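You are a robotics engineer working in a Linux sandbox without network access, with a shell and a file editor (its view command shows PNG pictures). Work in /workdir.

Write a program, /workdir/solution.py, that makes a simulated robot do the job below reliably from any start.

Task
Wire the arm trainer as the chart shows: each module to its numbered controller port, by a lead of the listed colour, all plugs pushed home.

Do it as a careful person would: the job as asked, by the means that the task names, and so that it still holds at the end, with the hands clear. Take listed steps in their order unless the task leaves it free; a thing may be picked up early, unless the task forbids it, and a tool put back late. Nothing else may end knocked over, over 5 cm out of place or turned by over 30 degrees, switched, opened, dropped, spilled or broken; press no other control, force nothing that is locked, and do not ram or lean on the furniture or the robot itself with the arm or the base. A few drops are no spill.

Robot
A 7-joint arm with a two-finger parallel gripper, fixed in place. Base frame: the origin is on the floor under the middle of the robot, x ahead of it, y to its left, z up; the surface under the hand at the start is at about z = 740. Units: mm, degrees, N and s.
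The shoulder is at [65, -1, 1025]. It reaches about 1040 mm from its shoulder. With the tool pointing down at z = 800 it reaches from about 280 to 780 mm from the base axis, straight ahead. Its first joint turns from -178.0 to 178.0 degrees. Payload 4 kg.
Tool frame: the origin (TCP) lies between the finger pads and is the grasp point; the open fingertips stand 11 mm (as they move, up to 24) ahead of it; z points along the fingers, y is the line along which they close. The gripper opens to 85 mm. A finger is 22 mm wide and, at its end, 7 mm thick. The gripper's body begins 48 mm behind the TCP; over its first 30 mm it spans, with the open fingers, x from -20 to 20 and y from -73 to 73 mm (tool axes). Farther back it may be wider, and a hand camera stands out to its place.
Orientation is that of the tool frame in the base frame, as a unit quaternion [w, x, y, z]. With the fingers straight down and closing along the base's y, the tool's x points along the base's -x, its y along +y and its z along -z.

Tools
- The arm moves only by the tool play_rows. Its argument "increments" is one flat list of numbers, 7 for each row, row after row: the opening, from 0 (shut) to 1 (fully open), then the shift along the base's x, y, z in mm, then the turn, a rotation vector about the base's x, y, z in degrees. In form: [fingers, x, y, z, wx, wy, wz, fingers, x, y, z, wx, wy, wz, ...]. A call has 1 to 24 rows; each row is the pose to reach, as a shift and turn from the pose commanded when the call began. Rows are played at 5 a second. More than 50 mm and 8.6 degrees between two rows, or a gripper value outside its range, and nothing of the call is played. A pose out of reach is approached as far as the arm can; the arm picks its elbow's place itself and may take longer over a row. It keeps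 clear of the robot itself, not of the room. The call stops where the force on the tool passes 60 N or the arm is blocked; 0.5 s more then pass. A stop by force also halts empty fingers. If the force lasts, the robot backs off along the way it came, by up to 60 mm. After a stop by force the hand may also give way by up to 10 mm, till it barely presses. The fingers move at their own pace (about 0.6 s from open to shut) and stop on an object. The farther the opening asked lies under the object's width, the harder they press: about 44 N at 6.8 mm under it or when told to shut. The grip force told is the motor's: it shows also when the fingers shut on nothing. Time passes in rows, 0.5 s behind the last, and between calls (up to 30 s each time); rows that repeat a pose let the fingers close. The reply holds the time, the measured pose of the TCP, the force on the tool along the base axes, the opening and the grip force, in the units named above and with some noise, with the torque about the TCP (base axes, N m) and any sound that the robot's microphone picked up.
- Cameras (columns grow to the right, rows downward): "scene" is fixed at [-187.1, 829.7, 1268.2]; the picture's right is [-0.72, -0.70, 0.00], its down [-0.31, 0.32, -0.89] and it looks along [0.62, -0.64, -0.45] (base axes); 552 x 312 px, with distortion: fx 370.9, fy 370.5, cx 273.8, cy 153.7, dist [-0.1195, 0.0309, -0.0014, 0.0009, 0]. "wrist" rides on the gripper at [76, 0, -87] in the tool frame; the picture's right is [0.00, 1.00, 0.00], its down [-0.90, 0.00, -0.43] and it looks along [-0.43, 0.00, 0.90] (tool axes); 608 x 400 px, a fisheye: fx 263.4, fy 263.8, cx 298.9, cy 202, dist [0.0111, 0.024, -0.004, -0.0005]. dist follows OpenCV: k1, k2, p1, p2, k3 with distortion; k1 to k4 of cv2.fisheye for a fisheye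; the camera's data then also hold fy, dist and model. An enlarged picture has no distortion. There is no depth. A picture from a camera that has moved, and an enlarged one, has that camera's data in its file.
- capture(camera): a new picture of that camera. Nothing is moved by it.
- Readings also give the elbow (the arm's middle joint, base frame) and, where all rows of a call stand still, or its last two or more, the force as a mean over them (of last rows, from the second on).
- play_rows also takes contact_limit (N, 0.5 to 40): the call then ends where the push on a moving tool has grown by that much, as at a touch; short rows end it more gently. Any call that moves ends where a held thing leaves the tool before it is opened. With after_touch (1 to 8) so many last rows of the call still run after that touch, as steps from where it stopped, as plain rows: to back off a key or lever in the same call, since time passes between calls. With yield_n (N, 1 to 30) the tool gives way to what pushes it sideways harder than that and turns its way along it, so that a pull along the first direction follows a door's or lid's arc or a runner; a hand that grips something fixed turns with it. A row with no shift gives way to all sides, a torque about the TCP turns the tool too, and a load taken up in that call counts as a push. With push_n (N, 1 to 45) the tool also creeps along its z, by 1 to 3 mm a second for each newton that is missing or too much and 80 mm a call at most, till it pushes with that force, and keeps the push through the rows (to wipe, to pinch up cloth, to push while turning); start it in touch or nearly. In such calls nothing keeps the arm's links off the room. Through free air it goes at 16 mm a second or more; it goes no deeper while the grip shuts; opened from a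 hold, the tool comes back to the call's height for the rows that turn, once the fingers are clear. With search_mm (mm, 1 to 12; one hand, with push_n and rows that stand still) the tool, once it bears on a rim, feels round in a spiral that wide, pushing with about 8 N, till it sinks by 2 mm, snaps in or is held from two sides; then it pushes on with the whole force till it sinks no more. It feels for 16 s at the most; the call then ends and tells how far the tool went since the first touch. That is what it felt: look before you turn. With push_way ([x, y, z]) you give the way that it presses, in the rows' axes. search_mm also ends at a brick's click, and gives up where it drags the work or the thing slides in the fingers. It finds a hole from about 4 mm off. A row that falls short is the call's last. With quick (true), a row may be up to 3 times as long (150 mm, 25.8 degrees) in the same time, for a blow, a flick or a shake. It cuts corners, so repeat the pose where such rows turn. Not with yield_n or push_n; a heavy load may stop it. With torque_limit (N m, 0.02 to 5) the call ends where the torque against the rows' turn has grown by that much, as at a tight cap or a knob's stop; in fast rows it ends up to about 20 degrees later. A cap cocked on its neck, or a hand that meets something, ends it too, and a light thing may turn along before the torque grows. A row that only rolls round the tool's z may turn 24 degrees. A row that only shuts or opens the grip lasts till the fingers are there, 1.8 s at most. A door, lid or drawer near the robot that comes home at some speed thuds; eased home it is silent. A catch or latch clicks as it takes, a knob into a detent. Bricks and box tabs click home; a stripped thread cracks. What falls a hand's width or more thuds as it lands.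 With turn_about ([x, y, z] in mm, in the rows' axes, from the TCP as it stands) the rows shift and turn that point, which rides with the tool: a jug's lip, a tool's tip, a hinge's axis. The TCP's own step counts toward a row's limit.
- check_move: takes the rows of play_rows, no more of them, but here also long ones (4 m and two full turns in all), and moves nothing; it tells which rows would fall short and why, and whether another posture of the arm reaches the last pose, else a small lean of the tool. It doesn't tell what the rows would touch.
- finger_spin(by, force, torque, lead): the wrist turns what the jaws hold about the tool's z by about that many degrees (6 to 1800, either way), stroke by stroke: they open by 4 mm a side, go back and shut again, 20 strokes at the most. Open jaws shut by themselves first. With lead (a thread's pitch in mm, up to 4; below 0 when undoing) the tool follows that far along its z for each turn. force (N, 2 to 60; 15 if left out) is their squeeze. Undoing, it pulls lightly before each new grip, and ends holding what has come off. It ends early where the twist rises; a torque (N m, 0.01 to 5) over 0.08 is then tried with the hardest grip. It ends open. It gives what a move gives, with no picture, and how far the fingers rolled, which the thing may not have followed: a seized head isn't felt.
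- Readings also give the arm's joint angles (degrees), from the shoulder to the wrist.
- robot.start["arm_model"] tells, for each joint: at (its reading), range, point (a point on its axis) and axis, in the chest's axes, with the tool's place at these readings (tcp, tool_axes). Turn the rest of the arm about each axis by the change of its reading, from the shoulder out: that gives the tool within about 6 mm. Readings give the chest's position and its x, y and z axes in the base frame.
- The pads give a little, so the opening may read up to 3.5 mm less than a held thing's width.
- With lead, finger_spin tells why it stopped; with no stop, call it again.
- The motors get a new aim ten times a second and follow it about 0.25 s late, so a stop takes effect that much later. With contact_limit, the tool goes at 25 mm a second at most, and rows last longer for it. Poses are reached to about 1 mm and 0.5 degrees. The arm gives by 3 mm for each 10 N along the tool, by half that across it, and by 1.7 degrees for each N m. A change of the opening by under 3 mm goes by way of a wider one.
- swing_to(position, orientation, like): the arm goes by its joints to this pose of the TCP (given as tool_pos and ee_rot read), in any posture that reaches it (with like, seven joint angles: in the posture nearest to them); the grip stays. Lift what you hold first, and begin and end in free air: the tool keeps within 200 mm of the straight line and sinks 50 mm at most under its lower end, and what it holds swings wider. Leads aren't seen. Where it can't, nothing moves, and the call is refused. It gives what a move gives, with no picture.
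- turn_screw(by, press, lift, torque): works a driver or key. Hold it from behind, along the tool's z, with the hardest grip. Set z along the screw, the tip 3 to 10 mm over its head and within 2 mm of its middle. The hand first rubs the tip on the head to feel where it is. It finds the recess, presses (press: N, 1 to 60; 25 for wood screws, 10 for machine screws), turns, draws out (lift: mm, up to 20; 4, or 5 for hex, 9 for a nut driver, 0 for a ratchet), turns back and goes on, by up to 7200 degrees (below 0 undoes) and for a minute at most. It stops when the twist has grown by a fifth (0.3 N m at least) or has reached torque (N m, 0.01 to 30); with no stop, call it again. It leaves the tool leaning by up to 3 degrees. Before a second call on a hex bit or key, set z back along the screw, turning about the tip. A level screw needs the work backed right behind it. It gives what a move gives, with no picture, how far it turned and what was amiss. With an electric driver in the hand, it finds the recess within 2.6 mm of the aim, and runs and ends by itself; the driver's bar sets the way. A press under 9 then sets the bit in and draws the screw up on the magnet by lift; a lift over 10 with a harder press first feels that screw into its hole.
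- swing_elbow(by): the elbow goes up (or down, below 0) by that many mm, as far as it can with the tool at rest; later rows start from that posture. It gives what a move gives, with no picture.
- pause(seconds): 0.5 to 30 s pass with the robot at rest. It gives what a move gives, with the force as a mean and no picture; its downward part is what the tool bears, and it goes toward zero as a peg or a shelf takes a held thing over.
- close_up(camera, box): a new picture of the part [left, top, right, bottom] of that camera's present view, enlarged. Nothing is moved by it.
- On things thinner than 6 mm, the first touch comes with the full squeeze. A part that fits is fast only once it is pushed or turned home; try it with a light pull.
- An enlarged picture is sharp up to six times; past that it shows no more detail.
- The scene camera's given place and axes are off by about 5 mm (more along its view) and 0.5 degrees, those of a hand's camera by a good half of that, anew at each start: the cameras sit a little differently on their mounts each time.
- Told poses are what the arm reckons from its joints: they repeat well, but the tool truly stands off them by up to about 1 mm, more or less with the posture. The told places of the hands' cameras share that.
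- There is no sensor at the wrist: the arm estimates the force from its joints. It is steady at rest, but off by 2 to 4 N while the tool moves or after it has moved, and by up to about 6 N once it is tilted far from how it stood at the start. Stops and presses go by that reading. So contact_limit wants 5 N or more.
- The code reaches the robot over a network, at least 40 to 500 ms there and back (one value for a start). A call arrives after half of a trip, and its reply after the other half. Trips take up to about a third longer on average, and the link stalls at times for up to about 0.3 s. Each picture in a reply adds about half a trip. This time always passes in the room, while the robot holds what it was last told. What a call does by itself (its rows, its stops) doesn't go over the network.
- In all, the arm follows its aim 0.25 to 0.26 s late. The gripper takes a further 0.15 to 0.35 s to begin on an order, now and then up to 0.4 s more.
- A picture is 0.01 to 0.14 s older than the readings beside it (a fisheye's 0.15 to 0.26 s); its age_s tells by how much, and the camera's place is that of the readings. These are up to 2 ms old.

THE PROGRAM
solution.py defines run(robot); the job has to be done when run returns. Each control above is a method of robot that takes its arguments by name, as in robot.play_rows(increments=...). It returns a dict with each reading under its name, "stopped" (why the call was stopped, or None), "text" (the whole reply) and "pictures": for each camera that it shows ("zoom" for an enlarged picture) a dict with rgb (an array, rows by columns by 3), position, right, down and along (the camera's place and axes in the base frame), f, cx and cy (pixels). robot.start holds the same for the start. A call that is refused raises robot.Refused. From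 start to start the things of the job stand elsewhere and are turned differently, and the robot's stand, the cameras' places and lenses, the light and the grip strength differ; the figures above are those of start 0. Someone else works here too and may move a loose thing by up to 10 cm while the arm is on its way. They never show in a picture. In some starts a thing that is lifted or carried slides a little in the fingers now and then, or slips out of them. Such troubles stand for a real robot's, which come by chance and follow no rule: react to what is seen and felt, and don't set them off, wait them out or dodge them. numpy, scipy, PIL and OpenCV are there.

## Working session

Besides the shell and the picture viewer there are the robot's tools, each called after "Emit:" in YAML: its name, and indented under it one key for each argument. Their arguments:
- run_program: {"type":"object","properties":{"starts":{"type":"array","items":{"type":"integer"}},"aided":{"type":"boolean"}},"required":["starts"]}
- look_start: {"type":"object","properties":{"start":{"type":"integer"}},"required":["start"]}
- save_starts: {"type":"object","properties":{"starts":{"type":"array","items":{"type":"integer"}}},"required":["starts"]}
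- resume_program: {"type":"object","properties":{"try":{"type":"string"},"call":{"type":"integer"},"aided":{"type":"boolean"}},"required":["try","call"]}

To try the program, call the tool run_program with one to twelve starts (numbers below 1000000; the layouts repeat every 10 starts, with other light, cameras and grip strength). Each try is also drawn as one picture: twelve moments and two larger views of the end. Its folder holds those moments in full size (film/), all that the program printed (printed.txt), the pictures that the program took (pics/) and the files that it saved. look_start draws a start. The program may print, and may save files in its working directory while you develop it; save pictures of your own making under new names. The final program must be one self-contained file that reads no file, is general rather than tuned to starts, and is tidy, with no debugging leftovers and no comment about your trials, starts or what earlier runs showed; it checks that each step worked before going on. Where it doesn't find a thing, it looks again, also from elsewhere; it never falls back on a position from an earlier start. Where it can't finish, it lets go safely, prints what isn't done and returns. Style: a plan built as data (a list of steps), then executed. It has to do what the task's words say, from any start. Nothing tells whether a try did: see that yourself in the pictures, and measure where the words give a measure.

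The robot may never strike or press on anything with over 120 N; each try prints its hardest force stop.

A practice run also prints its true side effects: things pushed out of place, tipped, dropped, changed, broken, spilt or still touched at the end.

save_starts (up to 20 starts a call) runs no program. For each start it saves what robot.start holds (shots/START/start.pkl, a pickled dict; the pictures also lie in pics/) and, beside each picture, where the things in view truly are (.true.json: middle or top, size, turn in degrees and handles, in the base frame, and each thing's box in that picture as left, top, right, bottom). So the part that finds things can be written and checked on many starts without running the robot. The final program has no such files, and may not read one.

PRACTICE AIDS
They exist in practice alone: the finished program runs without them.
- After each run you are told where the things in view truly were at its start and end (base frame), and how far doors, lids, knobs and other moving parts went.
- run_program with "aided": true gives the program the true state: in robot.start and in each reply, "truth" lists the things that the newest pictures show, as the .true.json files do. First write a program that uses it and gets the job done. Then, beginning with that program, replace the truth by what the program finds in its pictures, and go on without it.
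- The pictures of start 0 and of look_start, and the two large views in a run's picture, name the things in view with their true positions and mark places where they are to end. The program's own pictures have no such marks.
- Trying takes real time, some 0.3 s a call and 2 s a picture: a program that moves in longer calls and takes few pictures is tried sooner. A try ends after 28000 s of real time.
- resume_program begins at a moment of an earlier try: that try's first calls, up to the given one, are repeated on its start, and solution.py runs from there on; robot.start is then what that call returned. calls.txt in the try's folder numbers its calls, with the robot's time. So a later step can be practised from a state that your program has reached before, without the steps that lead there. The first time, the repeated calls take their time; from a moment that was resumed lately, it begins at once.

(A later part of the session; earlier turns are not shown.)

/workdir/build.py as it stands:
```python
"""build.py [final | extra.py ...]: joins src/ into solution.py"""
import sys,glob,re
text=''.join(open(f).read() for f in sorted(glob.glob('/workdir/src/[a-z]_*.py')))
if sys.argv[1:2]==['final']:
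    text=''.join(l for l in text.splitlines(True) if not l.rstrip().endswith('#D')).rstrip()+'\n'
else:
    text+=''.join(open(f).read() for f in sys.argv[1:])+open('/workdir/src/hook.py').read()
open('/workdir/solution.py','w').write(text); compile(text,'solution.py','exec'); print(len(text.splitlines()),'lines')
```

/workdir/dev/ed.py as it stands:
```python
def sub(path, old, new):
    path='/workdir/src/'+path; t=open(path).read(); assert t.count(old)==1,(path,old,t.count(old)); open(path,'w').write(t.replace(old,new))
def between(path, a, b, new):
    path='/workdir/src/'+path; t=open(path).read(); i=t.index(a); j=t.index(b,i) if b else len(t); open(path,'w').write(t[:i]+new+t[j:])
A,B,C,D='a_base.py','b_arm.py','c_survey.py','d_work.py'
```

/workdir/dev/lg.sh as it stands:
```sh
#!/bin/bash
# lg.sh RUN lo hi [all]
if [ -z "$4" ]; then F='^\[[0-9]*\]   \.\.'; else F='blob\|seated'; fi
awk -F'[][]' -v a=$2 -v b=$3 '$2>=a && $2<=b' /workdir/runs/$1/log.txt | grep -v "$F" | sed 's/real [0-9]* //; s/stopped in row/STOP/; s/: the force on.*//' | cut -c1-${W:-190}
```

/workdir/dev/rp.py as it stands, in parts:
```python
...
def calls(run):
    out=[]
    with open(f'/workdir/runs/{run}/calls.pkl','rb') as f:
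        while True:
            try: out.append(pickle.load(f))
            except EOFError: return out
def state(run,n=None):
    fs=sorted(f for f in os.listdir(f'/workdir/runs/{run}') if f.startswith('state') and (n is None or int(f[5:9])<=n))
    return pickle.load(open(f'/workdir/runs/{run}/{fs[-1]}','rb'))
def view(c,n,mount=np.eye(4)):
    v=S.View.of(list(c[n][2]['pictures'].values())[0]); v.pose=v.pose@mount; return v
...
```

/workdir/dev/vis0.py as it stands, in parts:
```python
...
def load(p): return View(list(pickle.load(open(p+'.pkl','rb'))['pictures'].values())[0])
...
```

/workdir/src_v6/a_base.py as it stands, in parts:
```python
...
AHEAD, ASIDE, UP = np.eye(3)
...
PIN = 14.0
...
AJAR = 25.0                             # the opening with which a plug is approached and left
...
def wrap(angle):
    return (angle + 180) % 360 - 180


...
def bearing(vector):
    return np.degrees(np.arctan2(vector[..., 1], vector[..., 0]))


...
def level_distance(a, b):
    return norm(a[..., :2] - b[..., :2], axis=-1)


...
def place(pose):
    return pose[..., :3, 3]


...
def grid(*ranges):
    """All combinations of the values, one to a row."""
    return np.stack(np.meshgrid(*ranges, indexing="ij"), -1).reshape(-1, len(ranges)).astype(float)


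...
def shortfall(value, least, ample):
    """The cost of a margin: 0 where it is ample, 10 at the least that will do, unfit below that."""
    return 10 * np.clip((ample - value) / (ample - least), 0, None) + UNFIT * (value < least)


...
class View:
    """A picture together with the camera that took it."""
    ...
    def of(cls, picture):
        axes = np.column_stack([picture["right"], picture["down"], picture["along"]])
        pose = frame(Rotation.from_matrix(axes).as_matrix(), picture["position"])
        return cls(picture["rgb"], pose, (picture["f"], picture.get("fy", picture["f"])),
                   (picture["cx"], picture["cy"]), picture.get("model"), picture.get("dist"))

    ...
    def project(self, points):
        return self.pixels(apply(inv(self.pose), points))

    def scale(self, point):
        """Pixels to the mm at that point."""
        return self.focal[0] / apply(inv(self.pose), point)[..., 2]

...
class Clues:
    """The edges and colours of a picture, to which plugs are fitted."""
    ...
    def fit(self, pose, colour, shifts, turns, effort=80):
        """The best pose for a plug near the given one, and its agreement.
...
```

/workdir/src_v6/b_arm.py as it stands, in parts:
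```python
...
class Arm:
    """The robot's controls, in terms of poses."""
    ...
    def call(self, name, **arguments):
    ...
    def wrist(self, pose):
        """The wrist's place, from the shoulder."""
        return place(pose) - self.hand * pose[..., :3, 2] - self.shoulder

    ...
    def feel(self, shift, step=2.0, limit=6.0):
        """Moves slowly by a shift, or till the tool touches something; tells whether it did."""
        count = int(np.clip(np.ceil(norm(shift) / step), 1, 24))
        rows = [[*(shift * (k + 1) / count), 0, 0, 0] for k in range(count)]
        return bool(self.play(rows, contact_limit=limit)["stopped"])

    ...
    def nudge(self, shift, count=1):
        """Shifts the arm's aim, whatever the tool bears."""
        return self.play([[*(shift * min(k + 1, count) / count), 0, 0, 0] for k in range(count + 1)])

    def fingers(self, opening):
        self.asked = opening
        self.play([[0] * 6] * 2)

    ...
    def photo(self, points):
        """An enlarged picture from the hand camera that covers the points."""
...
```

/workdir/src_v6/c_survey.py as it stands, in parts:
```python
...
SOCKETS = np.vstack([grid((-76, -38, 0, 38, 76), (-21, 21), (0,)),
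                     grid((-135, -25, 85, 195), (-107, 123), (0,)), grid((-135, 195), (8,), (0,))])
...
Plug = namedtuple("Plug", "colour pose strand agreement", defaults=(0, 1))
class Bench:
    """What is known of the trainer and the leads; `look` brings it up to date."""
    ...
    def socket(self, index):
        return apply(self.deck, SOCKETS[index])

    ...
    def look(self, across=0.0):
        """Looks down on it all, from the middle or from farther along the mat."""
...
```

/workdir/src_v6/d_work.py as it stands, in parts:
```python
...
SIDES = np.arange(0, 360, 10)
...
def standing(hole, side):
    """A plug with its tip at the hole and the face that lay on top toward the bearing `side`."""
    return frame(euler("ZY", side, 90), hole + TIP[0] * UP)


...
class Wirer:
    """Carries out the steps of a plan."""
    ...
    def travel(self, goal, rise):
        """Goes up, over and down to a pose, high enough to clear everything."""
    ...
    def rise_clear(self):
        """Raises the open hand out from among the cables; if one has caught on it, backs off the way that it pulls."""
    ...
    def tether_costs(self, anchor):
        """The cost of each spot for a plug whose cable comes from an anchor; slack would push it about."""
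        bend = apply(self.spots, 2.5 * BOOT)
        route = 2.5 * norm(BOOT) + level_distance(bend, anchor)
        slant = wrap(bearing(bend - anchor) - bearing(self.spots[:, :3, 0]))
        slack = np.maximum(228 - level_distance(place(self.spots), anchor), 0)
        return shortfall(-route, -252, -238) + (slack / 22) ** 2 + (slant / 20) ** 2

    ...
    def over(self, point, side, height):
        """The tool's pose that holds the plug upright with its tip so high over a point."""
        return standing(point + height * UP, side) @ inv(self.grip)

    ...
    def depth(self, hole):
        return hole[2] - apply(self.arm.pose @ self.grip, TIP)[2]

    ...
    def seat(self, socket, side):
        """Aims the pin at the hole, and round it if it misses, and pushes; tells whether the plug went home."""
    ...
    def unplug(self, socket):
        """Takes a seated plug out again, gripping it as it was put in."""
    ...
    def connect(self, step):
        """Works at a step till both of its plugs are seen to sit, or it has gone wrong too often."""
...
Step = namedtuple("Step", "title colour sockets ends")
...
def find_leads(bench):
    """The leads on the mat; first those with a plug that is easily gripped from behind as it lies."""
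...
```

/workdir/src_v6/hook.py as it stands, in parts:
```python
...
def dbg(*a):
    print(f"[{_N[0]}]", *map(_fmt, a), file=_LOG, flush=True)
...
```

```bash
cd /workdir/dev; cat > htime.py <<'E'
import sys,time; from rp import *
import glob
s=int(sys.argv[1])
for run in sys.argv[2:]:
    c=calls(run); out=[]
    for n in sorted(int(f[-8:-4]) for f in glob.glob(f'/workdir/runs/{run}/state*')):
        st=state(run,n)
        if s not in st['seated']: continue
        u=S.SOCKETS[s][0]; k=0 if u<-170 else 1 if u>170 else 2
        v=view(c,n-2+k,st['mount']); cl=S.Clues(v,st['gains'],S.place(st['deck']))
        p=S.Plug(*st['seated'][s]); pose=st['deck']@p.pose
        q,a=cl.fit(pose,p.colour,np.diag([0.3,0.3,3]),(40,0.7,0.7),effort=20)
        out.append(f'{n}({len(st["seated"])}):{q[2,3]-pose[2,3]:.1f}')
    print(run,*out)
E
python htime.py 11 020_start50 020_start51 020_start53 020_start58 020_start59 020_start55; cd ..; for r in 50 51 53 55 58 59; do echo $r; grep -A12 'insert 11 ' runs/020_start$r/log.txt | grep -v 'fit near\|play_rows' | cut -c1-150 | head -3;  grep STEP runs/020_start$r/log.txt | cut -c1-22 | tr '\n' ' '; echo; done
```

```text
020_start50 343(11):1.6 366(12):1.9 393(13):2.5 415(14):1.5 444(15):1.3 458(15):1.6 480(16):1.7 509(17):2.5 544(18):2.1 564(18):2.5 592(19):2.5 643(20):2.3
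020_start51 413(11):3.1 436(12):3.5 464(13):3.7 486(14):3.2 539(15):3.7 554(15):3.4 576(16):3.7 595(16):3.7 623(17):3.8 686(18):3.6 705(18):3.7 733(19):3.6 755(20):3.6
020_start53 356(11):-0.3 378(12):-0.2 406(13):-0.0 430(14):-0.2 450(14):0.1 478(15):-0.1 492(15):0.0 514(16):0.0 535(16):-0.0 563(17):0.0 574(17):-0.0 585(17):-0.0 599(17):-0.1 615(16):0.2 642(17):0.1 656(17):-0.4 670(17):-0.2 698(18):-0.8 720(18):0.5 749(19):-0.4 760(19):0.7 783(20):0.5
020_start58 353(11):0.4 433(11):1.2 455(12):-0.5 485(13):1.2 507(14):1.4 528(14):1.0 558(15):1.3 581(16):1.2 602(16):1.4 629(17):1.5 835(17):2.5
020_start59 345(11):1.3 367(12):-4.5 397(13):-4.0 419(14):-4.2 447(15):1.0 462(15):-4.4 484(16):1.1 503(16):0.9 531(17):1.2 550(17):0.9 566(17):-4.1 589(18):1.3 611(18):1.0 641(19):1.6 665(20):1.7
020_start55 339(11):-0.5 361(12):-0.7 389(13):-0.8 411(14):-1.1 432(14):-1.3 459(15):-1.0 481(16):-1.3 501(16):-1.3 528(17):-1.0 600(18):-1.1 622(18):-0.9 648(19):-1.5 660(19):-1.4 683(20):-0.9
50
[329] insert 11 [-135.0, 123.0, 0.0] side 6.11 cost 13.09 snag [0.0]
[330] held tip [14.66, 1.17, 46.69] angle 39.91 0.88
[330] ring [-0.73, 0.03, 0.0] ray [-0.39, -0.26, 0.24]
[23] STEP row 8 of the [75] STEP row 6 of the [125] STEP row 1 of th [175] STEP row 7 of th [225] STEP row 2 of th [295] STEP row 3 of th [366] STEP row 5 of th [415] STEP row 10 of t [480] STEP row 4 of th [544] STEP row 9 of th 
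51
[399] insert 11 [-135.0, 123.0, 0.0] side 4.76 cost 11.01 snag [0.0]
[400] held tip [14.25, 0.23, 47.06] angle 39.61 0.88
[400] ring [-1.46, 0.82, 0.0] ray [-0.5, 0.07, 0.73]
[23] STEP row 8 of the [145] STEP row 6 of th [194] STEP row 1 of th [244] STEP row 7 of th [295] STEP row 2 of th [365] STEP row 3 of th [436] STEP row 5 of th [486] STEP row 10 of t [576] STEP row 4 of th [686] STEP row 9 of th 
53
[343] insert 11 [-135.0, 123.0, 0.0] side 174.72 cost 1.48 snag [0.0]
[344] held tip [11.9, -0.26, 47.54] angle 34.93 1.02
[344] ring [-0.31, 1.02, 0.0] ray [0.1, 0.5, -0.47]
[23] STEP row 8 of the [87] STEP row 6 of the [136] STEP row 1 of th [187] STEP row 7 of th [237] STEP row 2 of th [308] STEP row 3 of th [378] STEP row 5 of th [430] STEP row 10 of t [514] STEP row 4 of th [698] STEP row 9 of th 
55
[326] insert 11 [-135.0, 123.0, 0.0] side 4.61 cost 2.64 snag [0.0]
[327] held tip [16.64, -0.4, 46.89] angle 41.45 1.01
[327] ring [0.31, -0.76, 0.0] ray [-0.11, -0.43, -0.31]
[23] STEP row 8 of the [73] STEP row 6 of the [123] STEP row 1 of th [173] STEP row 7 of th [224] STEP row 2 of th [293] STEP row 3 of th [361] STEP row 5 of th [411] STEP row 10 of t [481] STEP row 4 of th [600] STEP row 9 of th 
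58
[335] insert 11 [-135.0, 123.0, 0.0] side 3.32 cost 2.14 snag [0.0]
[336] held tip [14.78, 0.89, 47.26] angle 40.16 0.89
[336] NO RING
[23] STEP row 8 of the [73] STEP row 6 of the [124] STEP row 1 of th [173] STEP row 7 of th [224] STEP row 2 of th [299] STEP row 3 of th [455] STEP row 5 of th [507] STEP row 10 of t [581] STEP row 4 of th [835] STEP row 9 of th [835] STEP row 4 of th [835] STEP row 9 of th [835] STEP row 4 of th [835] STEP row 9 of th 
59
[332] insert 11 [-135.0, 123.0, 0.0] side 3.97 cost 7.86 snag [0.0]
[333] held tip [15.8, 1.13, 45.99] angle 40.51 0.83
[333] ring [0.69, -0.35, 0.0] ray [0.26, 0.02, -0.32]
[23] STEP row 8 of the [73] STEP row 6 of the [125] STEP row 1 of th [175] STEP row 7 of th [224] STEP row 2 of th [295] STEP row 3 of th [367] STEP row 5 of th [419] STEP row 10 of t [484] STEP row 4 of th [589] STEP row 9 of th 
```

```bash
cd /workdir; W=170 bash dev/lg.sh 020_start51 399 412 all | cut -c1-170; echo; W=170 bash dev/lg.sh 020_start59 332 345 all | cut -c1-170;  echo; W=170 bash dev/lg.sh 020_start55 326 339 all | cut -c1-170
```

```text
[399]   .. play_rows 5 t 1044.30 p [548.7, 429.7, 839.3] F [0.0, 0.2, -1.0] o 11.90 q [34, 75, 41, 32, -72, 104, -55]
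[399] insert 11 [-135.0, 123.0, 0.0] side 4.76 cost 11.01 snag [0.0]
[400] fit near [0.01, 0.52, -0.11] [0.17, -0.02, 0.12] 0.88 far [0.04, 0.47, 0.11] [0.43, -0.83, 0.02] 0.93
[400] held tip [14.25, 0.23, 47.06] angle 39.61 0.88
[400] ring [-1.46, 0.82, 0.0] ray [-0.5, 0.07, 0.73]
[401]   .. play_rows 3 t 1046.80 p [547.9, 428.4, 829.2] F [0.3, -0.1, 0.9] o 11.90 q [35, 76, 43, 33, -74, 104, -54]
[402]   .. play_rows 10 t 1049.70 p [547.4, 428.8, 816.9] F [-2.7, 0.4, 4.4] o 11.90 q [35, 77, 42, 33, -74, 104, -53]
[402] depth 8.28 offset (0.5, 0.0) off [-1.36, -0.44, -8.28]
[403]   .. play_rows 5 t 1051.60 p [547.7, 428.6, 812.1] F [-4.4, -2.4, 18.3] o 11.90 q [34, 77, 42, 32, -74, 104, -53] heard: snap
[403] push True 12.90 [-4.4, -2.4, 18.3]
[404]   .. play_rows 5 t 1053.50 p [548.1, 430.0, 810.9] F [-4.7, -1.0, 24.4] o 12.20 q [34, 77, 42, 32, -74, 103, -53]
[404] push True 14.12 [-4.7, -1.0, 24.4]
[405]   .. play_rows 3 t 1055.00 p [547.7, 430.1, 811.4] F [-2.9, 2.7, 5.2] o 12.20 q [35, 77, 42, 33, -73, 103, -53]
[405] relaxed 13.84
[405] home [-1.82, 0.83, -13.84] from hole [-1.75, 0.57, -13.84]
[406]   .. play_rows 2 t 1057.50 p [547.5, 429.9, 811.4] F [-2.4, 0.5, 1.2] o 24.80 q [35, 77, 42, 33, -73, 103, -53]
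[407]   .. play_rows 9 t 1060.20 p [570.5, 409.5, 842.5] F [0.0, -0.8, -1.8] o 24.80 q [30, 78, 41, 22, -73, 108, -59]
[408]   .. play_rows 24 t 1066.50 p [570.6, 411.4, 958.9] F [-0.1, -0.5, -0.6] o 24.80 q [24, 75, 49, 2, -88, 117, -77]
[409]   .. play_rows 15 t 1070.60 p [457.4, 171.3, 1067.2] F [-1.1, -1.3, 0.6] o 24.80 q [62, 8, 50, 99, -15, 63, 37]
[409] SWING [457.4, 171.3, 1067.2] from [457.4, 171.3, 1067.2] [61.9, 8.0, 49.8, 98.7, -15.2, 62.9, 37.4]
[410]   .. swing_to 0 t 1073.90 p [457.7, 171.0, 1067.4] F [-0.1, -0.1, -0.2] o 24.80 q [22, 7, 4, 97, -7, 62, 29]

[332]   .. play_rows 5 t 814.00 p [538.4, 431.1, 838.5] F [0.4, -2.5, -0.8] o 12.00 q [32, 72, 24, 36, -57, 98, -55]
[332] insert 11 [-135.0, 123.0, 0.0] side 3.97 cost 7.86 snag [0.0]
[333] fit near [2.01, -0.53, 0.39] [0.36, -0.39, 0.54] 0.83 far [2.21, -0.6, 2.06] [-0.01, -5.79, 0.09] 0.90
[333] held tip [15.8, 1.13, 45.99] angle 40.51 0.83
[333] ring [0.69, -0.35, 0.0] ray [0.26, 0.02, -0.32]
[334]   .. play_rows 3 t 816.00 p [540.2, 431.7, 828.9] F [-0.2, -0.9, -1.9] o 12.00 q [31, 74, 24, 33, -57, 99, -56]
[335]   .. play_rows 10 t 818.80 p [539.9, 432.2, 817.0] F [0.0, -1.5, 4.4] o 12.00 q [31, 74, 24, 33, -57, 98, -55]
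[335] depth 8.66 offset (0.5, 0.0) off [-0.42, 0.38, -8.66]
[336]   .. play_rows 5 t 820.50 p [540.2, 431.7, 811.8] F [-1.8, -4.1, 18.6] o 12.00 q [31, 75, 23, 33, -57, 98, -55] heard: snap
[336] push True 13.68 [-1.8, -4.1, 18.6]
[337]   .. play_rows 5 t 822.30 p [540.2, 431.8, 810.9] F [-2.5, -6.3, 25.7] o 12.00 q [31, 76, 25, 32, -59, 99, -54]
[337] push True 14.49 [-2.5, -6.3, 25.7]
[338]   .. play_rows 3 t 823.70 p [540.1, 431.9, 811.5] F [0.7, 0.6, 4.2] o 12.00 q [32, 75, 25, 34, -58, 98, -55]
[338] relaxed 14.14
[338] home [-0.12, 0.38, -14.14] from hole [0.57, 0.56, -14.14]
[339]   .. play_rows 2 t 825.60 p [540.1, 431.7, 811.4] F [1.9, 0.0, -0.7] o 24.80 q [31, 75, 25, 34, -58, 98, -54]
[340]   .. play_rows 9 t 828.20 p [562.6, 412.7, 842.1] F [0.1, -0.5, -1.0] o 24.80 q [28, 76, 25, 25, -58, 104, -59]
[341]   .. play_rows 24 t 834.10 p [561.4, 412.1, 960.9] F [1.6, -1.5, -3.2] o 24.80 q [24, 76, 24, 2, -64, 118, -77]
[342]   .. play_rows 15 t 838.00 p [453.7, 174.5, 1066.4] F [1.3, -1.0, -2.4] o 24.80 q [42, 7, 26, 98, -12, 62, 34]
[345] deck [0.52, 0.56, 0.0] -0.01 marks 521

[326]   .. play_rows 5 t 724.20 p [544.1, 362.3, 840.0] F [2.2, 0.7, 0.3] o 12.00 q [31, 70, 37, 45, -64, 104, -44]
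[326] insert 11 [-135.0, 123.0, 0.0] side 4.61 cost 2.64 snag [0.0]
[327] fit near [0.16, 0.09, 0.05] [-0.06, -0.32, 0.49] 1.01 far [0.37, 0.0, -0.56] [-0.07, -2.12, 0.42] 1.05
[327] held tip [16.64, -0.4, 46.89] angle 41.45 1.01
[327] ring [0.31, -0.76, 0.0] ray [-0.11, -0.43, -0.31]
[328]   .. play_rows 3 t 726.00 p [544.9, 361.1, 829.6] F [1.5, 1.5, 1.6] o 12.00 q [31, 71, 36, 44, -64, 104, -44]
[329]   .. play_rows 10 t 729.00 p [544.8, 361.3, 817.9] F [2.9, 0.4, 2.8] o 12.00 q [31, 72, 36, 44, -64, 103, -44] STOP 10
[329] depth 8.50 offset (0.5, 0.0) off [-0.06, 0.1, -8.5]
[330]   .. play_rows 5 t 730.60 p [544.9, 361.2, 811.9] F [0.1, -1.1, 13.9] o 12.00 q [30, 73, 35, 43, -64, 103, -43] heard: snap
[330] push True 14.35 [0.1, -1.1, 13.9]
[331]   .. play_rows 5 t 732.20 p [545.1, 361.2, 811.8] F [-1.1, -3.0, 22.8] o 12.00 q [30, 73, 35, 43, -64, 103, -43]
[331] push True 14.36 [-1.1, -3.0, 22.8]
[332]   .. play_rows 3 t 733.40 p [544.8, 361.5, 812.0] F [2.2, 1.8, 2.9] o 12.00 q [30, 73, 35, 44, -64, 102, -43]
[332] relaxed 14.38
[332] home [-0.23, 0.35, -14.38] from hole [0.46, -0.06, -14.38]
[333]   .. play_rows 2 t 734.80 p [545.0, 360.6, 812.4] F [3.0, 1.3, 0.7] o 24.90 q [30, 72, 35, 44, -64, 102, -43]
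[334]   .. play_rows 10 t 737.40 p [568.4, 342.8, 846.1] F [2.0, 0.7, -0.5] o 24.90 q [26, 73, 34, 35, -63, 108, -48]
[335]   .. play_rows 23 t 742.60 p [568.4, 342.3, 960.2] F [2.8, 0.6, -1.5] o 24.90 q [23, 68, 31, 23, -64, 117, -60]
[336]   .. play_rows 14 t 746.10 p [454.5, 105.9, 1066.1] F [0.8, 1.2, 0.8] o 24.90 q [32, 4, 27, 101, -14, 64, 45]
[339] deck [0.14, 0.75, 0.0] -0.09 marks 499
```

```bash
cd /workdir/dev; cat ph.py; python - <<'E'
from rp import *
c=calls('020_start51')
for n in range(399,414): print(n,c[n][0],list(c[n][2].get('pictures',{})), c[n][2].get('torque'))
print(c[404][2]['text'])
E
cat push.py; cat ../runs/020_start51/calls.txt | sed -n 400,408p | cut -c1-150
```

```text
"""ph.py RUN cols size n1 n2 ...: the photos of these calls -> v/a.png"""
import sys; from rp import *
c=calls(sys.argv[1]); cols=int(sys.argv[2]); w=int(sys.argv[3]); ims=[]
for n in map(int,sys.argv[4:]):
    im=list(c[n][2]['pictures'].values())[0]['rgb']; h=int(w*0.75); s=min(w/im.shape[1],h/im.shape[0])
    im=cv2.resize(im,None,fx=s,fy=s,interpolation=cv2.INTER_AREA); t=np.zeros((h,w,3),np.uint8); t[:im.shape[0],:im.shape[1]]=im[:h,:w]
    cv2.putText(t,str(n),(4,18),0,0.6,(255,0,255),2); ims.append(t)
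while len(ims)%cols: ims.append(0*ims[0])
cv2.imwrite('/workdir/v/a.png',np.vstack([np.hstack(ims[i:i+cols]) for i in range(0,len(ims),cols)])[...,::-1])
399 play_rows [] [-0.06, -0.11, 0.09]
400 close_up ['zoom'] None
401 play_rows [] [-0.17, -0.33, 0.09]
402 play_rows [] [0.02, -0.08, 0.02]
403 play_rows [] [-0.04, 0.12, 0.03]
404 play_rows [] [-0.25, 0.0, -0.01]
405 play_rows [] [-0.12, -0.33, -0.11]
406 play_rows [] [-0.3, -0.56, -0.1]
407 play_rows [] [-0.03, 0.03, 0.2]
408 play_rows [] [-0.06, -0.14, 0.04]
409 play_rows [] [0.1, -0.34, 0.06]
410 swing_to [] [0.07, -0.34, -0.01]
411 close_up ['zoom'] None
412 close_up ['zoom'] None
413 close_up ['zoom'] None
t: 1053.5
tool_pos: [548.1, 430.0, 810.9]
ee_rot: [-0.121, 0.883, -0.318, -0.325]
force: [-4.7, -1.0, 24.4]
torque: [-0.25, 0.0, -0.01]
opening: 12.2
finger_force: 36.4
joint angles: [34.3, 77.4, 41.8, 32.1, -73.9, 103.2, -53.2]
elbow: [403.9, 226.0, 1112.9]
joints allow a turn about the tool's z of: [120.0, -230.0]
chest position: [-0.5, -0.4, 1024.8]
chest axes: [[1.0, 0.0, 0.0005], [0.0, 1.0, 0.0004], [-0.0005, -0.0004, 1.0]]
import re,sys,glob
for f in sorted(glob.glob(f'/workdir/runs/{sys.argv[1]}/log.txt')):
    cur=None; buf=[]
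    for l in open(f):
        m=re.match(r'\[(\d+)\] insert (\d+) ',l)
        if m: cur=m[2]
        if '] depth' in l: buf=[l.split()[2]]
        if '] push' in l: k=l.split(); buf.append(f"{k[2][0]} {k[3]} F{k[4][1:]}{k[5]}{k[6][:-1]}")
        if '] relaxed' in l and cur in sys.argv[2:]: print(f[18:-8],l.split()[0],'I'+cur,' | '.join(buf), 'relaxed',l.split()[2])
400 1044.6 s close_up
401 1046.8 s play_rows
402 1049.7 s play_rows
403 1051.6 s play_rows
404 1053.5 s play_rows
405 1055.0 s play_rows
406 1057.5 s play_rows
407 1060.2 s play_rows
408 1066.5 s play_rows
```

```bash
cd /workdir; ls dev; python - <<'E'
import json,glob
f=sorted(glob.glob('shots/*/pics/*wrist.true.json'))[0]; t=json.load(open(f)); print(f); print([x for x in (t if isinstance(t,list) else t['things']) if 'plug' in x['name']][:2])
E
for r in 50 52 54 57 58; do echo $r; awk '/STEP row 4/{f=1} f&&/option/{print; n++} n>=2{exit}' runs/020_start$r/log.txt | cut -c1-170; done;  for r in 50 52 54; do echo $r; awk '/STEP row 10/{f=1} f&&/option/{print; n++} n>=2{exit}' runs/020_start$r/log.txt | cut -c1-170; done; grep -h 'STEP' runs/020_start50/log.txt | cut -c1-120
```

```text
base.py
base2.py
begins.py
e1.py
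e2.py
e20.py
e21.py
e22.py
e23.py
e3.py
e4.py
e5.py
e6.py
e7.py
ed.py
ef.py
expA.py
expB.py
expC.py
first.py
heights.py
held1.py
htime.py
lays.py
lg.sh
m1.py
m2.py
m3.py
m4.py
m5.py
m6.py
miss.py
noring.py
oy.py
ph.py
plan_test.py
plans.py
psheet.py
push.py
rings.py
rp.py
sheet.py
shifts.py
sides.py
summ.py
t.py
t1.py
tops.py
vis0.py
shots/0/pics/000_wrist.true.json
[{'name': 'orange plug', 'centre': [386.0, 497.0, 756.0], 'size': [12.0, 12.0, 48.0], 'yaw': -40.0, 'tilt': 90, 'foot_top_z': [750.0, 762.0], 'box': [354, 260, 373, 273]}, {'name': 'orange plug', 'centre': [413.0, 523.0, 756.0], 'size': [12.0, 12.0, 48.0], 'yaw': -50.0, 'tilt': 90, 'foot_top_z': [750.0, 762.0], 'box': [364, 271, 377, 283]}]
50
[489] option [38.0, 21.0, 0.0] spot [277.68, 75.06, -24.0] 58.04 side 176.11 drag 0.00 seating 54.82 8.39
[489] option [195.0, 123.0, 0.0] spot [369.86, 136.24, -24.0] 18.35 side -83.89 drag 46.77 seating 10.29 52.60
52
[530] option [38.0, 21.0, 0.0] spot [274.11, 67.75, -24.0] 53.74 side -177.24 drag 0.00 seating 49.28 15.48
[530] option [195.0, 123.0, 0.0] spot [375.86, 63.78, -24.0] 10.51 side 172.76 drag 0.00 seating 8.31 50.22
54
[581] option [38.0, 21.0, 0.0] spot [279.96, 69.07, -24.0] 52.48 side 174.83 drag 0.00 seating 49.70 12.52
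[581] option [195.0, 123.0, 0.0] spot [373.32, 77.28, -24.0] 8.14 side 174.83 drag 0.00 seating 4.47 42.42
57
[560] option [38.0, 21.0, 0.0] spot [280.54, 66.48, -24.0] 43.82 side -155.65 drag 0.00 seating 38.91 19.43
[560] option [195.0, 123.0, 0.0] spot [374.55, 124.82, -24.0] 19.41 side -85.65 drag 48.77 seating 9.77 34.07
58
[609] option [38.0, 21.0, 0.0] spot [273.35, 70.32, -24.0] 51.11 side -176.67 drag 0.00 seating 45.74 8.94
[609] option [195.0, 123.0, 0.0] spot [375.62, 84.32, -24.0] 4.49 side 173.33 drag 0.00 seating 0.06 46.63
50
[422] option [76.0, -21.0, 0.0] spot [303.13, 84.15, -24.0] 26.63 side -83.88 drag 26.28 seating 6.22 0.00
[422] option [195.0, -107.0, 0.0] spot [277.19, 109.1, -24.0] 6.29 side -43.88 drag 21.94 seating 4.98 5.21
52
[460] option [76.0, -21.0, 0.0] spot [300.43, 92.06, -24.0] 22.59 side -87.22 drag 21.04 seating 5.05 0.00
[460] option [195.0, -107.0, 0.0] spot [267.17, 110.34, -24.0] 10.73 side -37.22 drag 26.15 seating 5.62 21.52
54
[510] option [76.0, -21.0, 0.0] spot [297.01, 86.14, -24.0] 24.36 side -85.16 drag 23.98 seating 5.29 0.00
[510] option [195.0, -107.0, 0.0] spot [372.73, -143.18, -24.0] 10.35 side 154.84 drag 0.00 seating 7.40 25.09
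[23] STEP row 8 of the chart (green lead) [[0.0, -21.0, 0.0], [-25.0, -107.0, 0.0]] [[-276.0, -53.0, -24.0], [-276.0, -9
[75] STEP row 6 of the chart (red lead) [[-76.0, -21.0, 0.0], [85.0, -107.0, 0.0]] [[-275.0, 19.0, -24.0], [-275.0, -19.
[125] STEP row 1 of the chart (orange lead) [[-76.0, 21.0, 0.0], [-25.0, 123.0, 0.0]] [[-275.0, 91.0, -24.0], [-276.0, 5
[175] STEP row 7 of the chart (blue lead) [[-38.0, -21.0, 0.0], [-135.0, 8.0, 0.0]] [[-275.0, 162.0, -24.0], [-275.0, 12
[225] STEP row 2 of the chart (green lead) [[-38.0, 21.0, 0.0], [-135.0, -107.0, 0.0]] [[274.0, 90.0, -24.0], [274.0, 52
[295] STEP row 3 of the chart (orange lead) [[0.0, 21.0, 0.0], [-135.0, 123.0, 0.0]] [[274.0, 162.0, -24.0], [274.0, 124
[366] STEP row 5 of the chart (yellow lead) [[76.0, 21.0, 0.0], [85.0, 123.0, 0.0]] [[-276.0, -164.0, -24.0], [-276.0, -
[415] STEP row 10 of the chart (red lead) [[76.0, -21.0, 0.0], [195.0, -107.0, 0.0]] [[275.0, -164.0, -24.0], [275.0, -1
[480] STEP row 4 of the chart (yellow lead) [[38.0, 21.0, 0.0], [195.0, 123.0, 0.0]] [[274.0, -92.0, -24.0], [274.0, -54
[544] STEP row 9 of the chart (blue lead) [[38.0, -21.0, 0.0], [195.0, 8.0, 0.0]] [[274.0, 18.0, -24.0], [274.0, -20.0, 
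```

```bash
cd /workdir; python - <<'E'
import re,glob,numpy as np,collections
d=collections.defaultdict(list)
for f in sorted(glob.glob('runs/020_start*/log.txt')):
    row=None; lay=None
    for l in open(f):
        m=re.search(r'STEP row (\d+)',l)
        if m: row=int(m[1]); lay=None
        m=re.search(r'lay at (\[.*?\])',l)
        if m: lay=np.array(eval(m[1]))
        if 'put at' in l: lay=None
        m=re.search(r'insert (\d+) (\[.*?\]) side (\S+)',l)
        if m and lay is not None:
            d[row].append(f"{m[1]}:{np.linalg.norm((lay-eval(m[2]))[:2]):.0f}/{float(m[3]):.0f}"); lay=None
for r in d: print(r,*d[r])
E
```

```text
8 12:141/176 12:138/-175 12:240/-5 12:140/175 12:137/-177 12:240/-5 12:139/-175 12:242/5 12:129/-175 12:240/-5 12:140/174 12:139/-177 12:140/174
6 0:230/6 0:236/15 0:233/3 0:236/5 0:223/5 0:236/15 0:236/5 0:236/14 0:232/3 0:236/14
1 1:239/6 1:233/-15 1:233/-17 1:233/-15 1:233/-15 1:233/-15 1:234/-15 1:233/-16 1:233/-17 1:233/-16
7 18:223/6 18:222/15 18:235/3 18:223/5 18:241/-55 18:222/5 18:242/-65 18:230/4 18:235/3 18:231/4
2 10:232/6 10:238/-15 10:227/-17 10:228/-15 3:247/-5 3:247/5 10:228/-15 10:233/-26 10:229/-27 10:227/-26
3 11:237/6 11:236/5 11:215/-177 11:217/175 11:235/-25 11:235/5 11:214/175 11:215/174 11:237/3 11:234/4
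5 15:225/166 15:238/165 15:227/173 15:232/165 15:230/175 15:236/165 15:225/175 15:239/-86 15:228/163 15:231/164
10 16:231/-44 8:245/-85 8:251/-87 8:245/-85 8:246/-85 16:181/155 8:245/-85 16:188/154 8:240/-87 8:244/-86
4 17:175/-84 17:184/175 17:190/173 17:170/-75 17:227/-179 17:184/175 17:189/-173 17:185/175 17:178/-75 17:180/-86 17:185/173 17:183/174
9 19:219/-74 19:215/-85 19:231/-89 19:214/-73 19:213/-65 19:212/-85 19:212/-76 19:211/-86
```

```bash
cd /workdir; for r in 50 51 53 55; do echo $r; awk '/STEP row 8/{f=1} /STEP row 6/{exit} f&&/option|TROUBLE|lay turn/{print}' runs/020_start$r/log.txt | cut -c1-170; done; grep -h 'lay turn' runs/020_start5[0-3]/log.txt | awk '{printf "%d ", $4}'; cat dev/expC.py | head -30
```

```text
50
[30] option [0.0, -21.0, 0.0] spot [125.94, 55.92, -16.0] 65.07 side -143.91 drag 0.00 seating 0.02 8.84
[30] option [-25.0, -107.0, 0.0] spot [50.39, 12.05, 6.0] 42.49 side 176.09 drag 16.57 seating 6.34 4.31
[32] lay turn 0.64 high 848.30
51
[30] option [0.0, -21.0, 0.0] spot [-127.02, 54.4, -16.0] 64.67 side -35.28 drag 0.00 seating 0.02 10.56
[30] option [-25.0, -107.0, 0.0] spot [59.4, 2.58, 6.0] 39.48 side -175.28 drag 2.67 seating 7.78 4.13
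[32] lay turn 0.00 high 848.00
[58] option [0.0, -21.0, 0.0] spot [-126.89, 54.2, -16.0] 64.74 side -35.26 drag 0.00 seating 0.02 7.16
[58] option [-25.0, -107.0, 0.0] spot [-263.27, -80.95, -24.0] 43.75 side -5.26 drag 0.00 seating 0.00 4.13
[60] lay turn 0.00 high 848.00
[101] option [0.0, -21.0, 0.0] spot [-127.16, 54.14, -16.0] 64.64 side -35.28 drag 0.00 seating 0.02 8.38
[101] option [-25.0, -107.0, 0.0] spot [50.82, 10.84, 6.0] 57.32 side 174.72 drag 17.52 seating 5.78 4.28
[103] lay turn 0.00 high 825.00
53
[30] option [0.0, -21.0, 0.0] spot [-127.28, 54.43, -16.0] 64.57 side -35.30 drag 0.00 seating 0.02 9.87
[30] option [-25.0, -107.0, 0.0] spot [-263.76, -80.62, -24.0] 43.56 side -5.30 drag 0.00 seating 0.00 4.12
[32] lay turn 0.00 high 795.20
55
[30] option [0.0, -21.0, 0.0] spot [-126.68, 54.36, -16.0] 64.77 side -35.39 drag 0.00 seating 0.02 5.32
[30] option [-25.0, -107.0, 0.0] spot [42.68, 2.29, 6.0] 39.68 side -175.39 drag 8.62 seating 3.20 2.87
[32] lay turn 0.00 high 848.30
0 0 0 0 30 0 14 11 29 51 150 15 142 0 0 0 0 0 11 25 0 14 0 135 0 33 147 33 146 0 0 0 1 36 10 15 0 140 12 147 22 146 0 0 0 9 26 1 5 1 140 0 146 25 138 4 43 154 def true_z(w):
    held = w.arm.pose @ w.grip
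    sv = View.of(w.arm.robot.start["pictures"]["scene"]); px = sv.project(place(held)); h = 40 * sv.scale(place(held))
    r = w.arm.call("close_up", camera="scene", box=[int(max(px[0] - h, 0)), int(max(px[1] - h, 0)), int(min(px[0] + h, 552)), int(min(px[1] + h, 312))])
    ts = [t for t in r["truth"] if t["name"] == w.colour + " plug"]
    return min(ts, key=lambda t: norm(np.array(t["centre"]) - place(held)))["centre"][2] if ts else None
def dbg_grip(w): pass
def run(robot):
    arm = Arm(robot); bench = Bench(arm); bench.look()
    lead = next(l for l in find_leads(bench) if l.colour == "orange")
    step = Step("x", "orange", (1, 13), lead.ends); w = Wirer(arm, bench, [step])
    def insert(socket, side):
        hole = bench.socket(socket); w.travel(w.over(hole, side, 14), 30)
        for k in range(16):
            target, rows = [(17.5, 8), (19, 4), (24, 4), (24, 2)][k % 4]
            if k % 4 == 0:
                view = w.photo_of_held(); w.check_grip(view, 0.7); aim0 = w.sight_hole(view, hole)
            aim = aim0 + euler("Z", side) @ [[0.6, 0, 0], [1.6, 0, 0], [-0.6, 0, 0], [0.6, 1.2, 0]][k // 4]
            arm.move(w.over(aim, side, 3.5)); arm.feel(-15 * UP, step=1.5); d0 = w.depth(hole)
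            if d0 < 4.5: dbg("EXP miss"); continue
            snap = "snap" in arm.nudge((d0 - target) * UP, rows)["text"]; d1, f1 = w.depth(hole), arm.reply["force"]; aimed = target
            while not snap and aimed < 26:
                aimed += 1.5; snap = "snap" in arm.nudge(-1.5 * UP, 3)["text"]
            d2, z2, f2 = w.depth(hole), true_z(w), arm.reply["force"][2]
            arm.nudge((aimed - 29) * UP, 3); d3, z3, f3 = w.depth(hole), true_z(w), arm.reply["force"][2]
            arm.nudge((29 - w.depth(hole)) * UP, 2); d4, z4 = w.depth(hole), true_z(w)
            dbg("EXP", k, target, rows, "d0", d0, "d1", d1, f1[2], "| snap at aim", aimed, d2, z2, f2, "| hard", d3, z3, f3, "| relaxed", d4, z4)
            w.draw_out(hole)
        raise SystemError
    w.insert = insert
```

```bash
cd /workdir/dev; cat > e24.py <<'E'
from ed import *
sub(D,'''        """The cost of each spot for a plug whose cable comes from an anchor; slack would push it about."""''',
'''        """The cost of each spot for a plug whose cable comes from an anchor.

        Slack would push the plug about, and on its way up from the mat it would loop round the modules.
        """''')
sub(D,'''        return shortfall(-route, -252, -238) + (slack / 22) ** 2 + (slant / 20) ** 2''',
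'''        harmless = np.where(self.spots[:, 2, 3] > self.bench.deck[2, 3], 22, 7)
        return shortfall(-route, -252, -238) + (slack / harmless) ** 2 + (slant / 20) ** 2''')
E
python e24.py; cat > expD.py <<'E'


def true_z(w, colour):
    held = w.bench.socket(11) + 10 * UP
    sv = View.of(w.arm.robot.start["pictures"]["scene"]); px = sv.project(held); h = 40 * sv.scale(held)
    r = w.arm.call("close_up", camera="scene", box=[int(max(px[0] - h, 0)), int(max(px[1] - h, 0)), int(min(px[0] + h, 552)), int(min(px[1] + h, 312))])
    ts = [t for t in r["truth"] if t["name"] == colour + " plug" and level_distance(np.array(t["centre"]), held) < 15]
    return (ts[0]["centre"][2], ts[0]["tilt"]) if ts else None
def look_at(w, tag):
    hole = w.bench.socket(11)
    w.arm.photo(hole + grid((-26, 26), (-26, 26), (-14, 45)))
    ts = [t for t in w.arm.robot.last["truth"] if t["name"] == "orange plug" and level_distance(np.array(t["centre"]), hole) < 15]
    dbg("EXP", tag, (ts[0]["centre"][2], ts[0]["tilt"]) if ts else true_z(w, "orange"), "depth", w.depth(hole) if w.grip is not None else "-", "F", w.arm.reply["force"], "grip", w.arm.reply["finger_force"])
    _pickle.dump((w.grip, w.arm.pose, hole, w.bench.gains, w.arm.mount), open(f"exp{_N[0]:04d}_{tag}.pkl", "wb"))
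def dbg_grip0(w): pass
def run(robot):
    global dbg_grip
    dbg_grip = dbg_grip0
    class Keep:
        def __init__(s): s.start = robot.start; s.Refused = robot.Refused
        def __getattr__(s, name):
            def f(**k):
                s.last = getattr(robot, name)(**k); return s.last
            return f
    arm = Arm(Keep()); bench = Bench(arm); bench.look()
    lead = next(l for l in find_leads(bench) if l.colour == "orange")
    step = Step("x", "orange", (11, 11), lead.ends); w = Wirer(arm, bench, [step])
    step_ends = w.ends
    fixed = SIDES[abs(wrap(SIDES - bearing(bench.deck[:3, 0]) - 4)).argmin()]
    def push_home(socket):
        hole = bench.socket(socket); aimed, snapped = w.depth(hole), False
        look_at(w, "touch")
        for target in (PIN + 9, PIN + 15):
            snapped |= "snap" in arm.nudge((aimed - target) * UP, 4)["text"]; aimed = target
            look_at(w, f"push{target:.0f}{snapped}")
        arm.nudge((aimed - w.depth(hole)) * UP, 2); look_at(w, "relaxed")
        return snapped
    w.push_home = push_home
    def insert(socket, side):
        side = fixed; hole = bench.socket(socket)
        for k in range(3):
            w.travel(w.over(hole, side, 14), 30)
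            if not w.seat(socket, side): raise SystemError
            bench.seated[socket] = Plug(w.colour, inv(bench.deck) @ standing(hole - PIN * UP, side)); w.tools[socket] = inv(bench.deck) @ arm.pose
            arm.fingers(AJAR); w.grip = None; look_at(w, "open")
            arm.feel(-45 * arm.pose[:3, 2], step=5, limit=5); look_at(w, "back")
            w.rise_clear(); look_at(w, "risen")
            if k < 2: w.unplug(socket)
        raise SystemError
    w.insert = insert
    w.connect(step)
E
cd ..; python build.py dev/expD.py
```

```text
1823 lines
```

Emit:
run_program:
  starts: [50,51,54,58,59]
  aided: true

```text
start 50: the program ran to its end; ended at 187 s after 95 calls; force stops 0; side effects: none; picture: runs/021_start50/film.png
truly, at the start (base frame, mm): orange lead middle [334.0, 578.0, 753.0]; orange plug middle [386.0, 497.0, 756.0], turned -40.0 degrees; orange plug middle [413.0, 523.0, 756.0], turned -50.0 degrees; orange lead middle [894.0, 101.0, 753.0]; orange plug middle [815.0, 155.0, 756.0], turned -43.0 degrees; orange plug middle [842.0, 182.0, 756.0], turned -48.0 degrees; yellow lead middle [178.0, 428.0, 753.0]; yellow plug middle [230.0, 347.0, 756.0], turned -40.0 degrees; yellow plug middle [257.0, 373.0, 756.0], turned -50.0 degrees; yellow lead middle [738.0, -49.0, 753.0]; yellow plug middle [660.0, 5.0, 756.0], turned -43.0 degrees; yellow plug middle [687.0, 32.0, 756.0], turned -48.0 degrees; blue lead middle [386.0, 628.0, 753.0]; blue plug middle [437.0, 547.0, 756.0], turned -39.0 degrees; blue plug middle [465.0, 573.0, 756.0], turned -48.0 degrees; blue lead middle [790.0, 1.0, 753.0]
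truly, at the end (base frame, mm): orange lead middle [462.0, 516.0, 779.0]; orange plug middle [325.0, 562.0, 756.0], turned 80.0 degrees; orange plug middle [532.0, 447.0, 790.0], turned -39.0 degrees; orange lead middle [894.0, 101.0, 753.0]; orange plug middle [815.0, 155.0, 756.0], turned 21.0 degrees; orange plug middle [843.0, 182.0, 756.0], turned 18.0 degrees; yellow lead middle [178.0, 428.0, 753.0]; yellow plug middle [230.0, 347.0, 756.0], turned -126.0 degrees; yellow plug middle [258.0, 373.0, 756.0], turned -128.0 degrees; yellow lead middle [738.0, -49.0, 753.0]; yellow plug middle [660.0, 5.0, 756.0], turned 23.0 degrees; yellow plug middle [687.0, 32.0, 756.0], turned 17.0 degrees; blue lead middle [386.0, 628.0, 753.0]; blue plug middle [437.0, 547.0, 756.0], turned -27.0 degrees; blue plug middle [465.0, 573.0, 756.0], turned -46.0 degrees; blue lead middle [790.0, 1.0, 753.0]
CRASH

start 51: the program ran to its end; ended at 189 s after 94 calls; force stops 0; side effects: none; picture: runs/021_start51/film.png
truly, at the start (base frame, mm): orange lead middle [331.0, 567.0, 753.0]; orange plug middle [385.0, 487.0, 756.0], turned -39.0 degrees; orange plug middle [412.0, 514.0, 756.0], turned -48.0 degrees; orange lead middle [903.0, 103.0, 753.0]; orange plug middle [822.0, 156.0, 756.0], turned -41.0 degrees; yellow lead middle [179.0, 414.0, 753.0]; yellow plug middle [233.0, 334.0, 756.0], turned -39.0 degrees; yellow plug middle [260.0, 361.0, 756.0], turned -48.0 degrees; yellow lead middle [751.0, -51.0, 753.0]; yellow plug middle [670.0, 2.0, 756.0], turned -41.0 degrees; yellow plug middle [697.0, 29.0, 756.0], turned -47.0 degrees; blue lead middle [382.0, 618.0, 753.0]; blue plug middle [436.0, 538.0, 756.0], turned -38.0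 degrees; blue plug middle [462.0, 565.0, 756.0], turned -47.0 degrees; blue lead middle [801.0, 1.0, 753.0]; blue plug middle [721.0, 53.0, 756.0], turned -40.0 degrees
truly, at the end (base frame, mm): orange lead middle [463.0, 512.0, 782.0]; orange plug middle [326.0, 556.0, 756.0], turned 99.0 degrees; orange plug middle [532.0, 441.0, 790.0], turned -39.0 degrees; orange lead middle [903.0, 103.0, 753.0]; orange plug middle [823.0, 156.0, 756.0], turned 11.0 degrees; yellow lead middle [179.0, 414.0, 753.0]; yellow plug middle [233.0, 334.0, 756.0], turned -119.0 degrees; yellow plug middle [260.0, 361.0, 756.0], turned -120.0 degrees; yellow lead middle [751.0, -50.0, 753.0]; yellow plug middle [671.0, 2.0, 756.0], turned -30.0 degrees; yellow plug middle [697.0, 29.0, 756.0], turned -36.0 degrees; blue lead middle [382.0, 618.0, 753.0]; blue plug middle [436.0, 538.0, 756.0], turned -131.0 degrees; blue plug middle [463.0, 565.0, 756.0], turned -123.0 degrees; blue lead middle [802.0, 1.0, 753.0]; blue plug middle [721.0, 53.0, 756.0], turned -32.0 degrees
CRASH

start 54: the program ran to its end; ended at 160 s after 101 calls; force stops 0; side effects: none; picture: runs/021_start54/film.png
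truly, at the start (base frame, mm): orange lead middle [376.0, 476.0, 753.0]; orange plug middle [430.0, 396.0, 756.0], turned -39.0 degrees; orange plug middle [457.0, 423.0, 756.0], turned -48.0 degrees; orange lead middle [946.0, 10.0, 753.0]; orange plug middle [866.0, 63.0, 756.0], turned -41.0 degrees; orange plug middle [893.0, 90.0, 756.0], turned -47.0 degrees; yellow lead middle [224.0, 323.0, 753.0]; yellow plug middle [278.0, 243.0, 756.0], turned -39.0 degrees; yellow plug middle [304.0, 270.0, 756.0], turned -48.0 degrees; yellow lead middle [794.0, -143.0, 753.0]; yellow plug middle [714.0, -90.0, 756.0], turned -41.0 degrees; yellow plug middle [741.0, -63.0, 756.0], turned -47.0 degrees; blue lead middle [427.0, 527.0, 753.0]; blue plug middle [481.0, 447.0, 756.0], turned -38.0 degrees; blue plug middle [508.0, 474.0, 756.0], turned -47.0 degrees; blue lead middle [845.0, -92.0, 753.0]
truly, at the end (base frame, mm): orange lead middle [509.0, 421.0, 782.0]; orange plug middle [372.0, 465.0, 756.0], turned 117.0 degrees; orange plug middle [577.0, 349.0, 790.0], turned -39.0 degrees; orange lead middle [946.0, 10.0, 753.0]; orange plug middle [866.0, 63.0, 756.0], turned -47.0 degrees; orange plug middle [893.0, 90.0, 756.0], turned -50.0 degrees; yellow lead middle [224.0, 323.0, 753.0]; yellow plug middle [278.0, 243.0, 756.0], turned -70.0 degrees; yellow plug middle [304.0, 270.0, 756.0], turned -78.0 degrees; yellow lead middle [794.0, -143.0, 753.0]; yellow plug middle [714.0, -90.0, 756.0], turned -45.0 degrees; yellow plug middle [741.0, -63.0, 756.0], turned -50.0 degrees; blue lead middle [427.0, 527.0, 753.0]; blue plug middle [481.0, 447.0, 756.0], turned -114.0 degrees; blue plug middle [508.0, 474.0, 756.0], turned -88.0 degrees; blue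 lead middle [845.0, -92.0, 753.0]
CRASH

start 58: the program ran to its end; ended at 160 s after 93 calls; force stops 0; side effects: none; picture: runs/021_start58/film.png
truly, at the start (base frame, mm): orange lead middle [326.0, 500.0, 753.0]; orange plug middle [382.0, 422.0, 756.0], turned -37.0 degrees; orange plug middle [408.0, 449.0, 756.0], turned -47.0 degrees; orange lead middle [909.0, 51.0, 753.0]; orange plug middle [828.0, 101.0, 756.0], turned -40.0 degrees; orange plug middle [854.0, 129.0, 756.0], turned -45.0 degrees; yellow lead middle [179.0, 343.0, 753.0]; yellow plug middle [234.0, 264.0, 756.0], turned -37.0 degrees; yellow plug middle [260.0, 292.0, 756.0], turned -47.0 degrees; yellow lead middle [762.0, -107.0, 753.0]; yellow plug middle [680.0, -56.0, 756.0], turned -40.0 degrees; yellow plug middle [706.0, -28.0, 756.0], turned -45.0 degrees; blue lead middle [376.0, 552.0, 753.0]; blue plug middle [432.0, 474.0, 756.0], turned -36.0 degrees; blue plug middle [458.0, 502.0, 756.0], turned -45.0 degrees; blue lead middle [811.0, -54.0, 753.0]
truly, at the end (base frame, mm): orange lead middle [462.0, 445.0, 778.0]; orange plug middle [323.0, 484.0, 756.0], turned 89.0 degrees; orange plug middle [531.0, 379.0, 790.0], turned -40.0 degrees; orange lead middle [909.0, 51.0, 753.0]; yellow lead middle [179.0, 343.0, 753.0]; yellow plug middle [234.0, 264.0, 756.0], turned -63.0 degrees; yellow plug middle [260.0, 292.0, 756.0], turned -55.0 degrees; yellow lead middle [762.0, -107.0, 753.0]; yellow plug middle [706.0, -28.0, 756.0], turned -23.0 degrees; blue lead middle [376.0, 552.0, 753.0]; blue plug middle [432.0, 474.0, 756.0], turned -22.0 degrees; blue plug middle [458.0, 502.0, 756.0], turned -80.0 degrees; blue lead middle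 [811.0, -54.0, 753.0]; blue plug middle [729.0, -4.0, 756.0], turned -27.0 degrees; green lead middle [228.0, 395.0, 753.0]; green plug middle [284.0, 317.0, 756.0], turned -65.0 degrees
CRASH

start 59: the program ran to its end; ended at 147 s after 79 calls; force stops 0; side effects: wr orange0 lead a is still touched; picture: runs/021_start59/film.png
truly, at the start (base frame, mm): orange lead middle [322.0, 567.0, 753.0]; orange plug middle [377.0, 488.0, 756.0], turned -38.0 degrees; orange plug middle [403.0, 515.0, 756.0], turned -47.0 degrees; orange lead middle [899.0, 110.0, 753.0]; orange plug middle [818.0, 162.0, 756.0], turned -41.0 degrees; orange plug middle [844.0, 189.0, 756.0], turned -46.0 degrees; yellow lead middle [172.0, 412.0, 753.0]; yellow plug middle [227.0, 333.0, 756.0], turned -38.0 degrees; yellow plug middle [253.0, 360.0, 756.0], turned -47.0 degrees; yellow lead middle [749.0, -45.0, 753.0]; yellow plug middle [668.0, 6.0, 756.0], turned -41.0 degrees; yellow plug middle [694.0, 34.0, 756.0], turned -46.0 degrees; blue lead middle [372.0, 619.0, 753.0]; blue plug middle [427.0, 540.0, 756.0], turned -37.0 degrees; blue plug middle [453.0, 567.0, 756.0], turned -46.0 degrees; blue lead middle [799.0, 7.0, 753.0]
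truly, at the end (base frame, mm): orange lead middle [436.0, 471.0, 789.0]; orange plug middle [524.0, 443.0, 819.0], turned -39.0 degrees; orange plug middle [331.0, 570.0, 756.0], turned -136.0 degrees; orange lead middle [899.0, 110.0, 753.0]; orange plug middle [818.0, 162.0, 756.0], turned 4.0 degrees; orange plug middle [844.0, 189.0, 756.0], turned 3.0 degrees; yellow lead middle [172.0, 412.0, 753.0]; yellow plug middle [227.0, 333.0, 756.0], turned -116.0 degrees; yellow plug middle [253.0, 360.0, 756.0], turned -120.0 degrees; yellow lead middle [749.0, -45.0, 753.0]; yellow plug middle [668.0, 6.0, 756.0], turned 4.0 degrees; yellow plug middle [694.0, 34.0, 756.0], turned 3.0 degrees; blue lead middle [372.0, 619.0, 753.0]; blue plug middle [427.0, 540.0, 756.0], turned -115.0 degrees; blue plug middle [453.0, 567.0, 756.0], turned -120.0 degrees; blue lead middle [799.0, 7.0, 753.0]
CRASH
```

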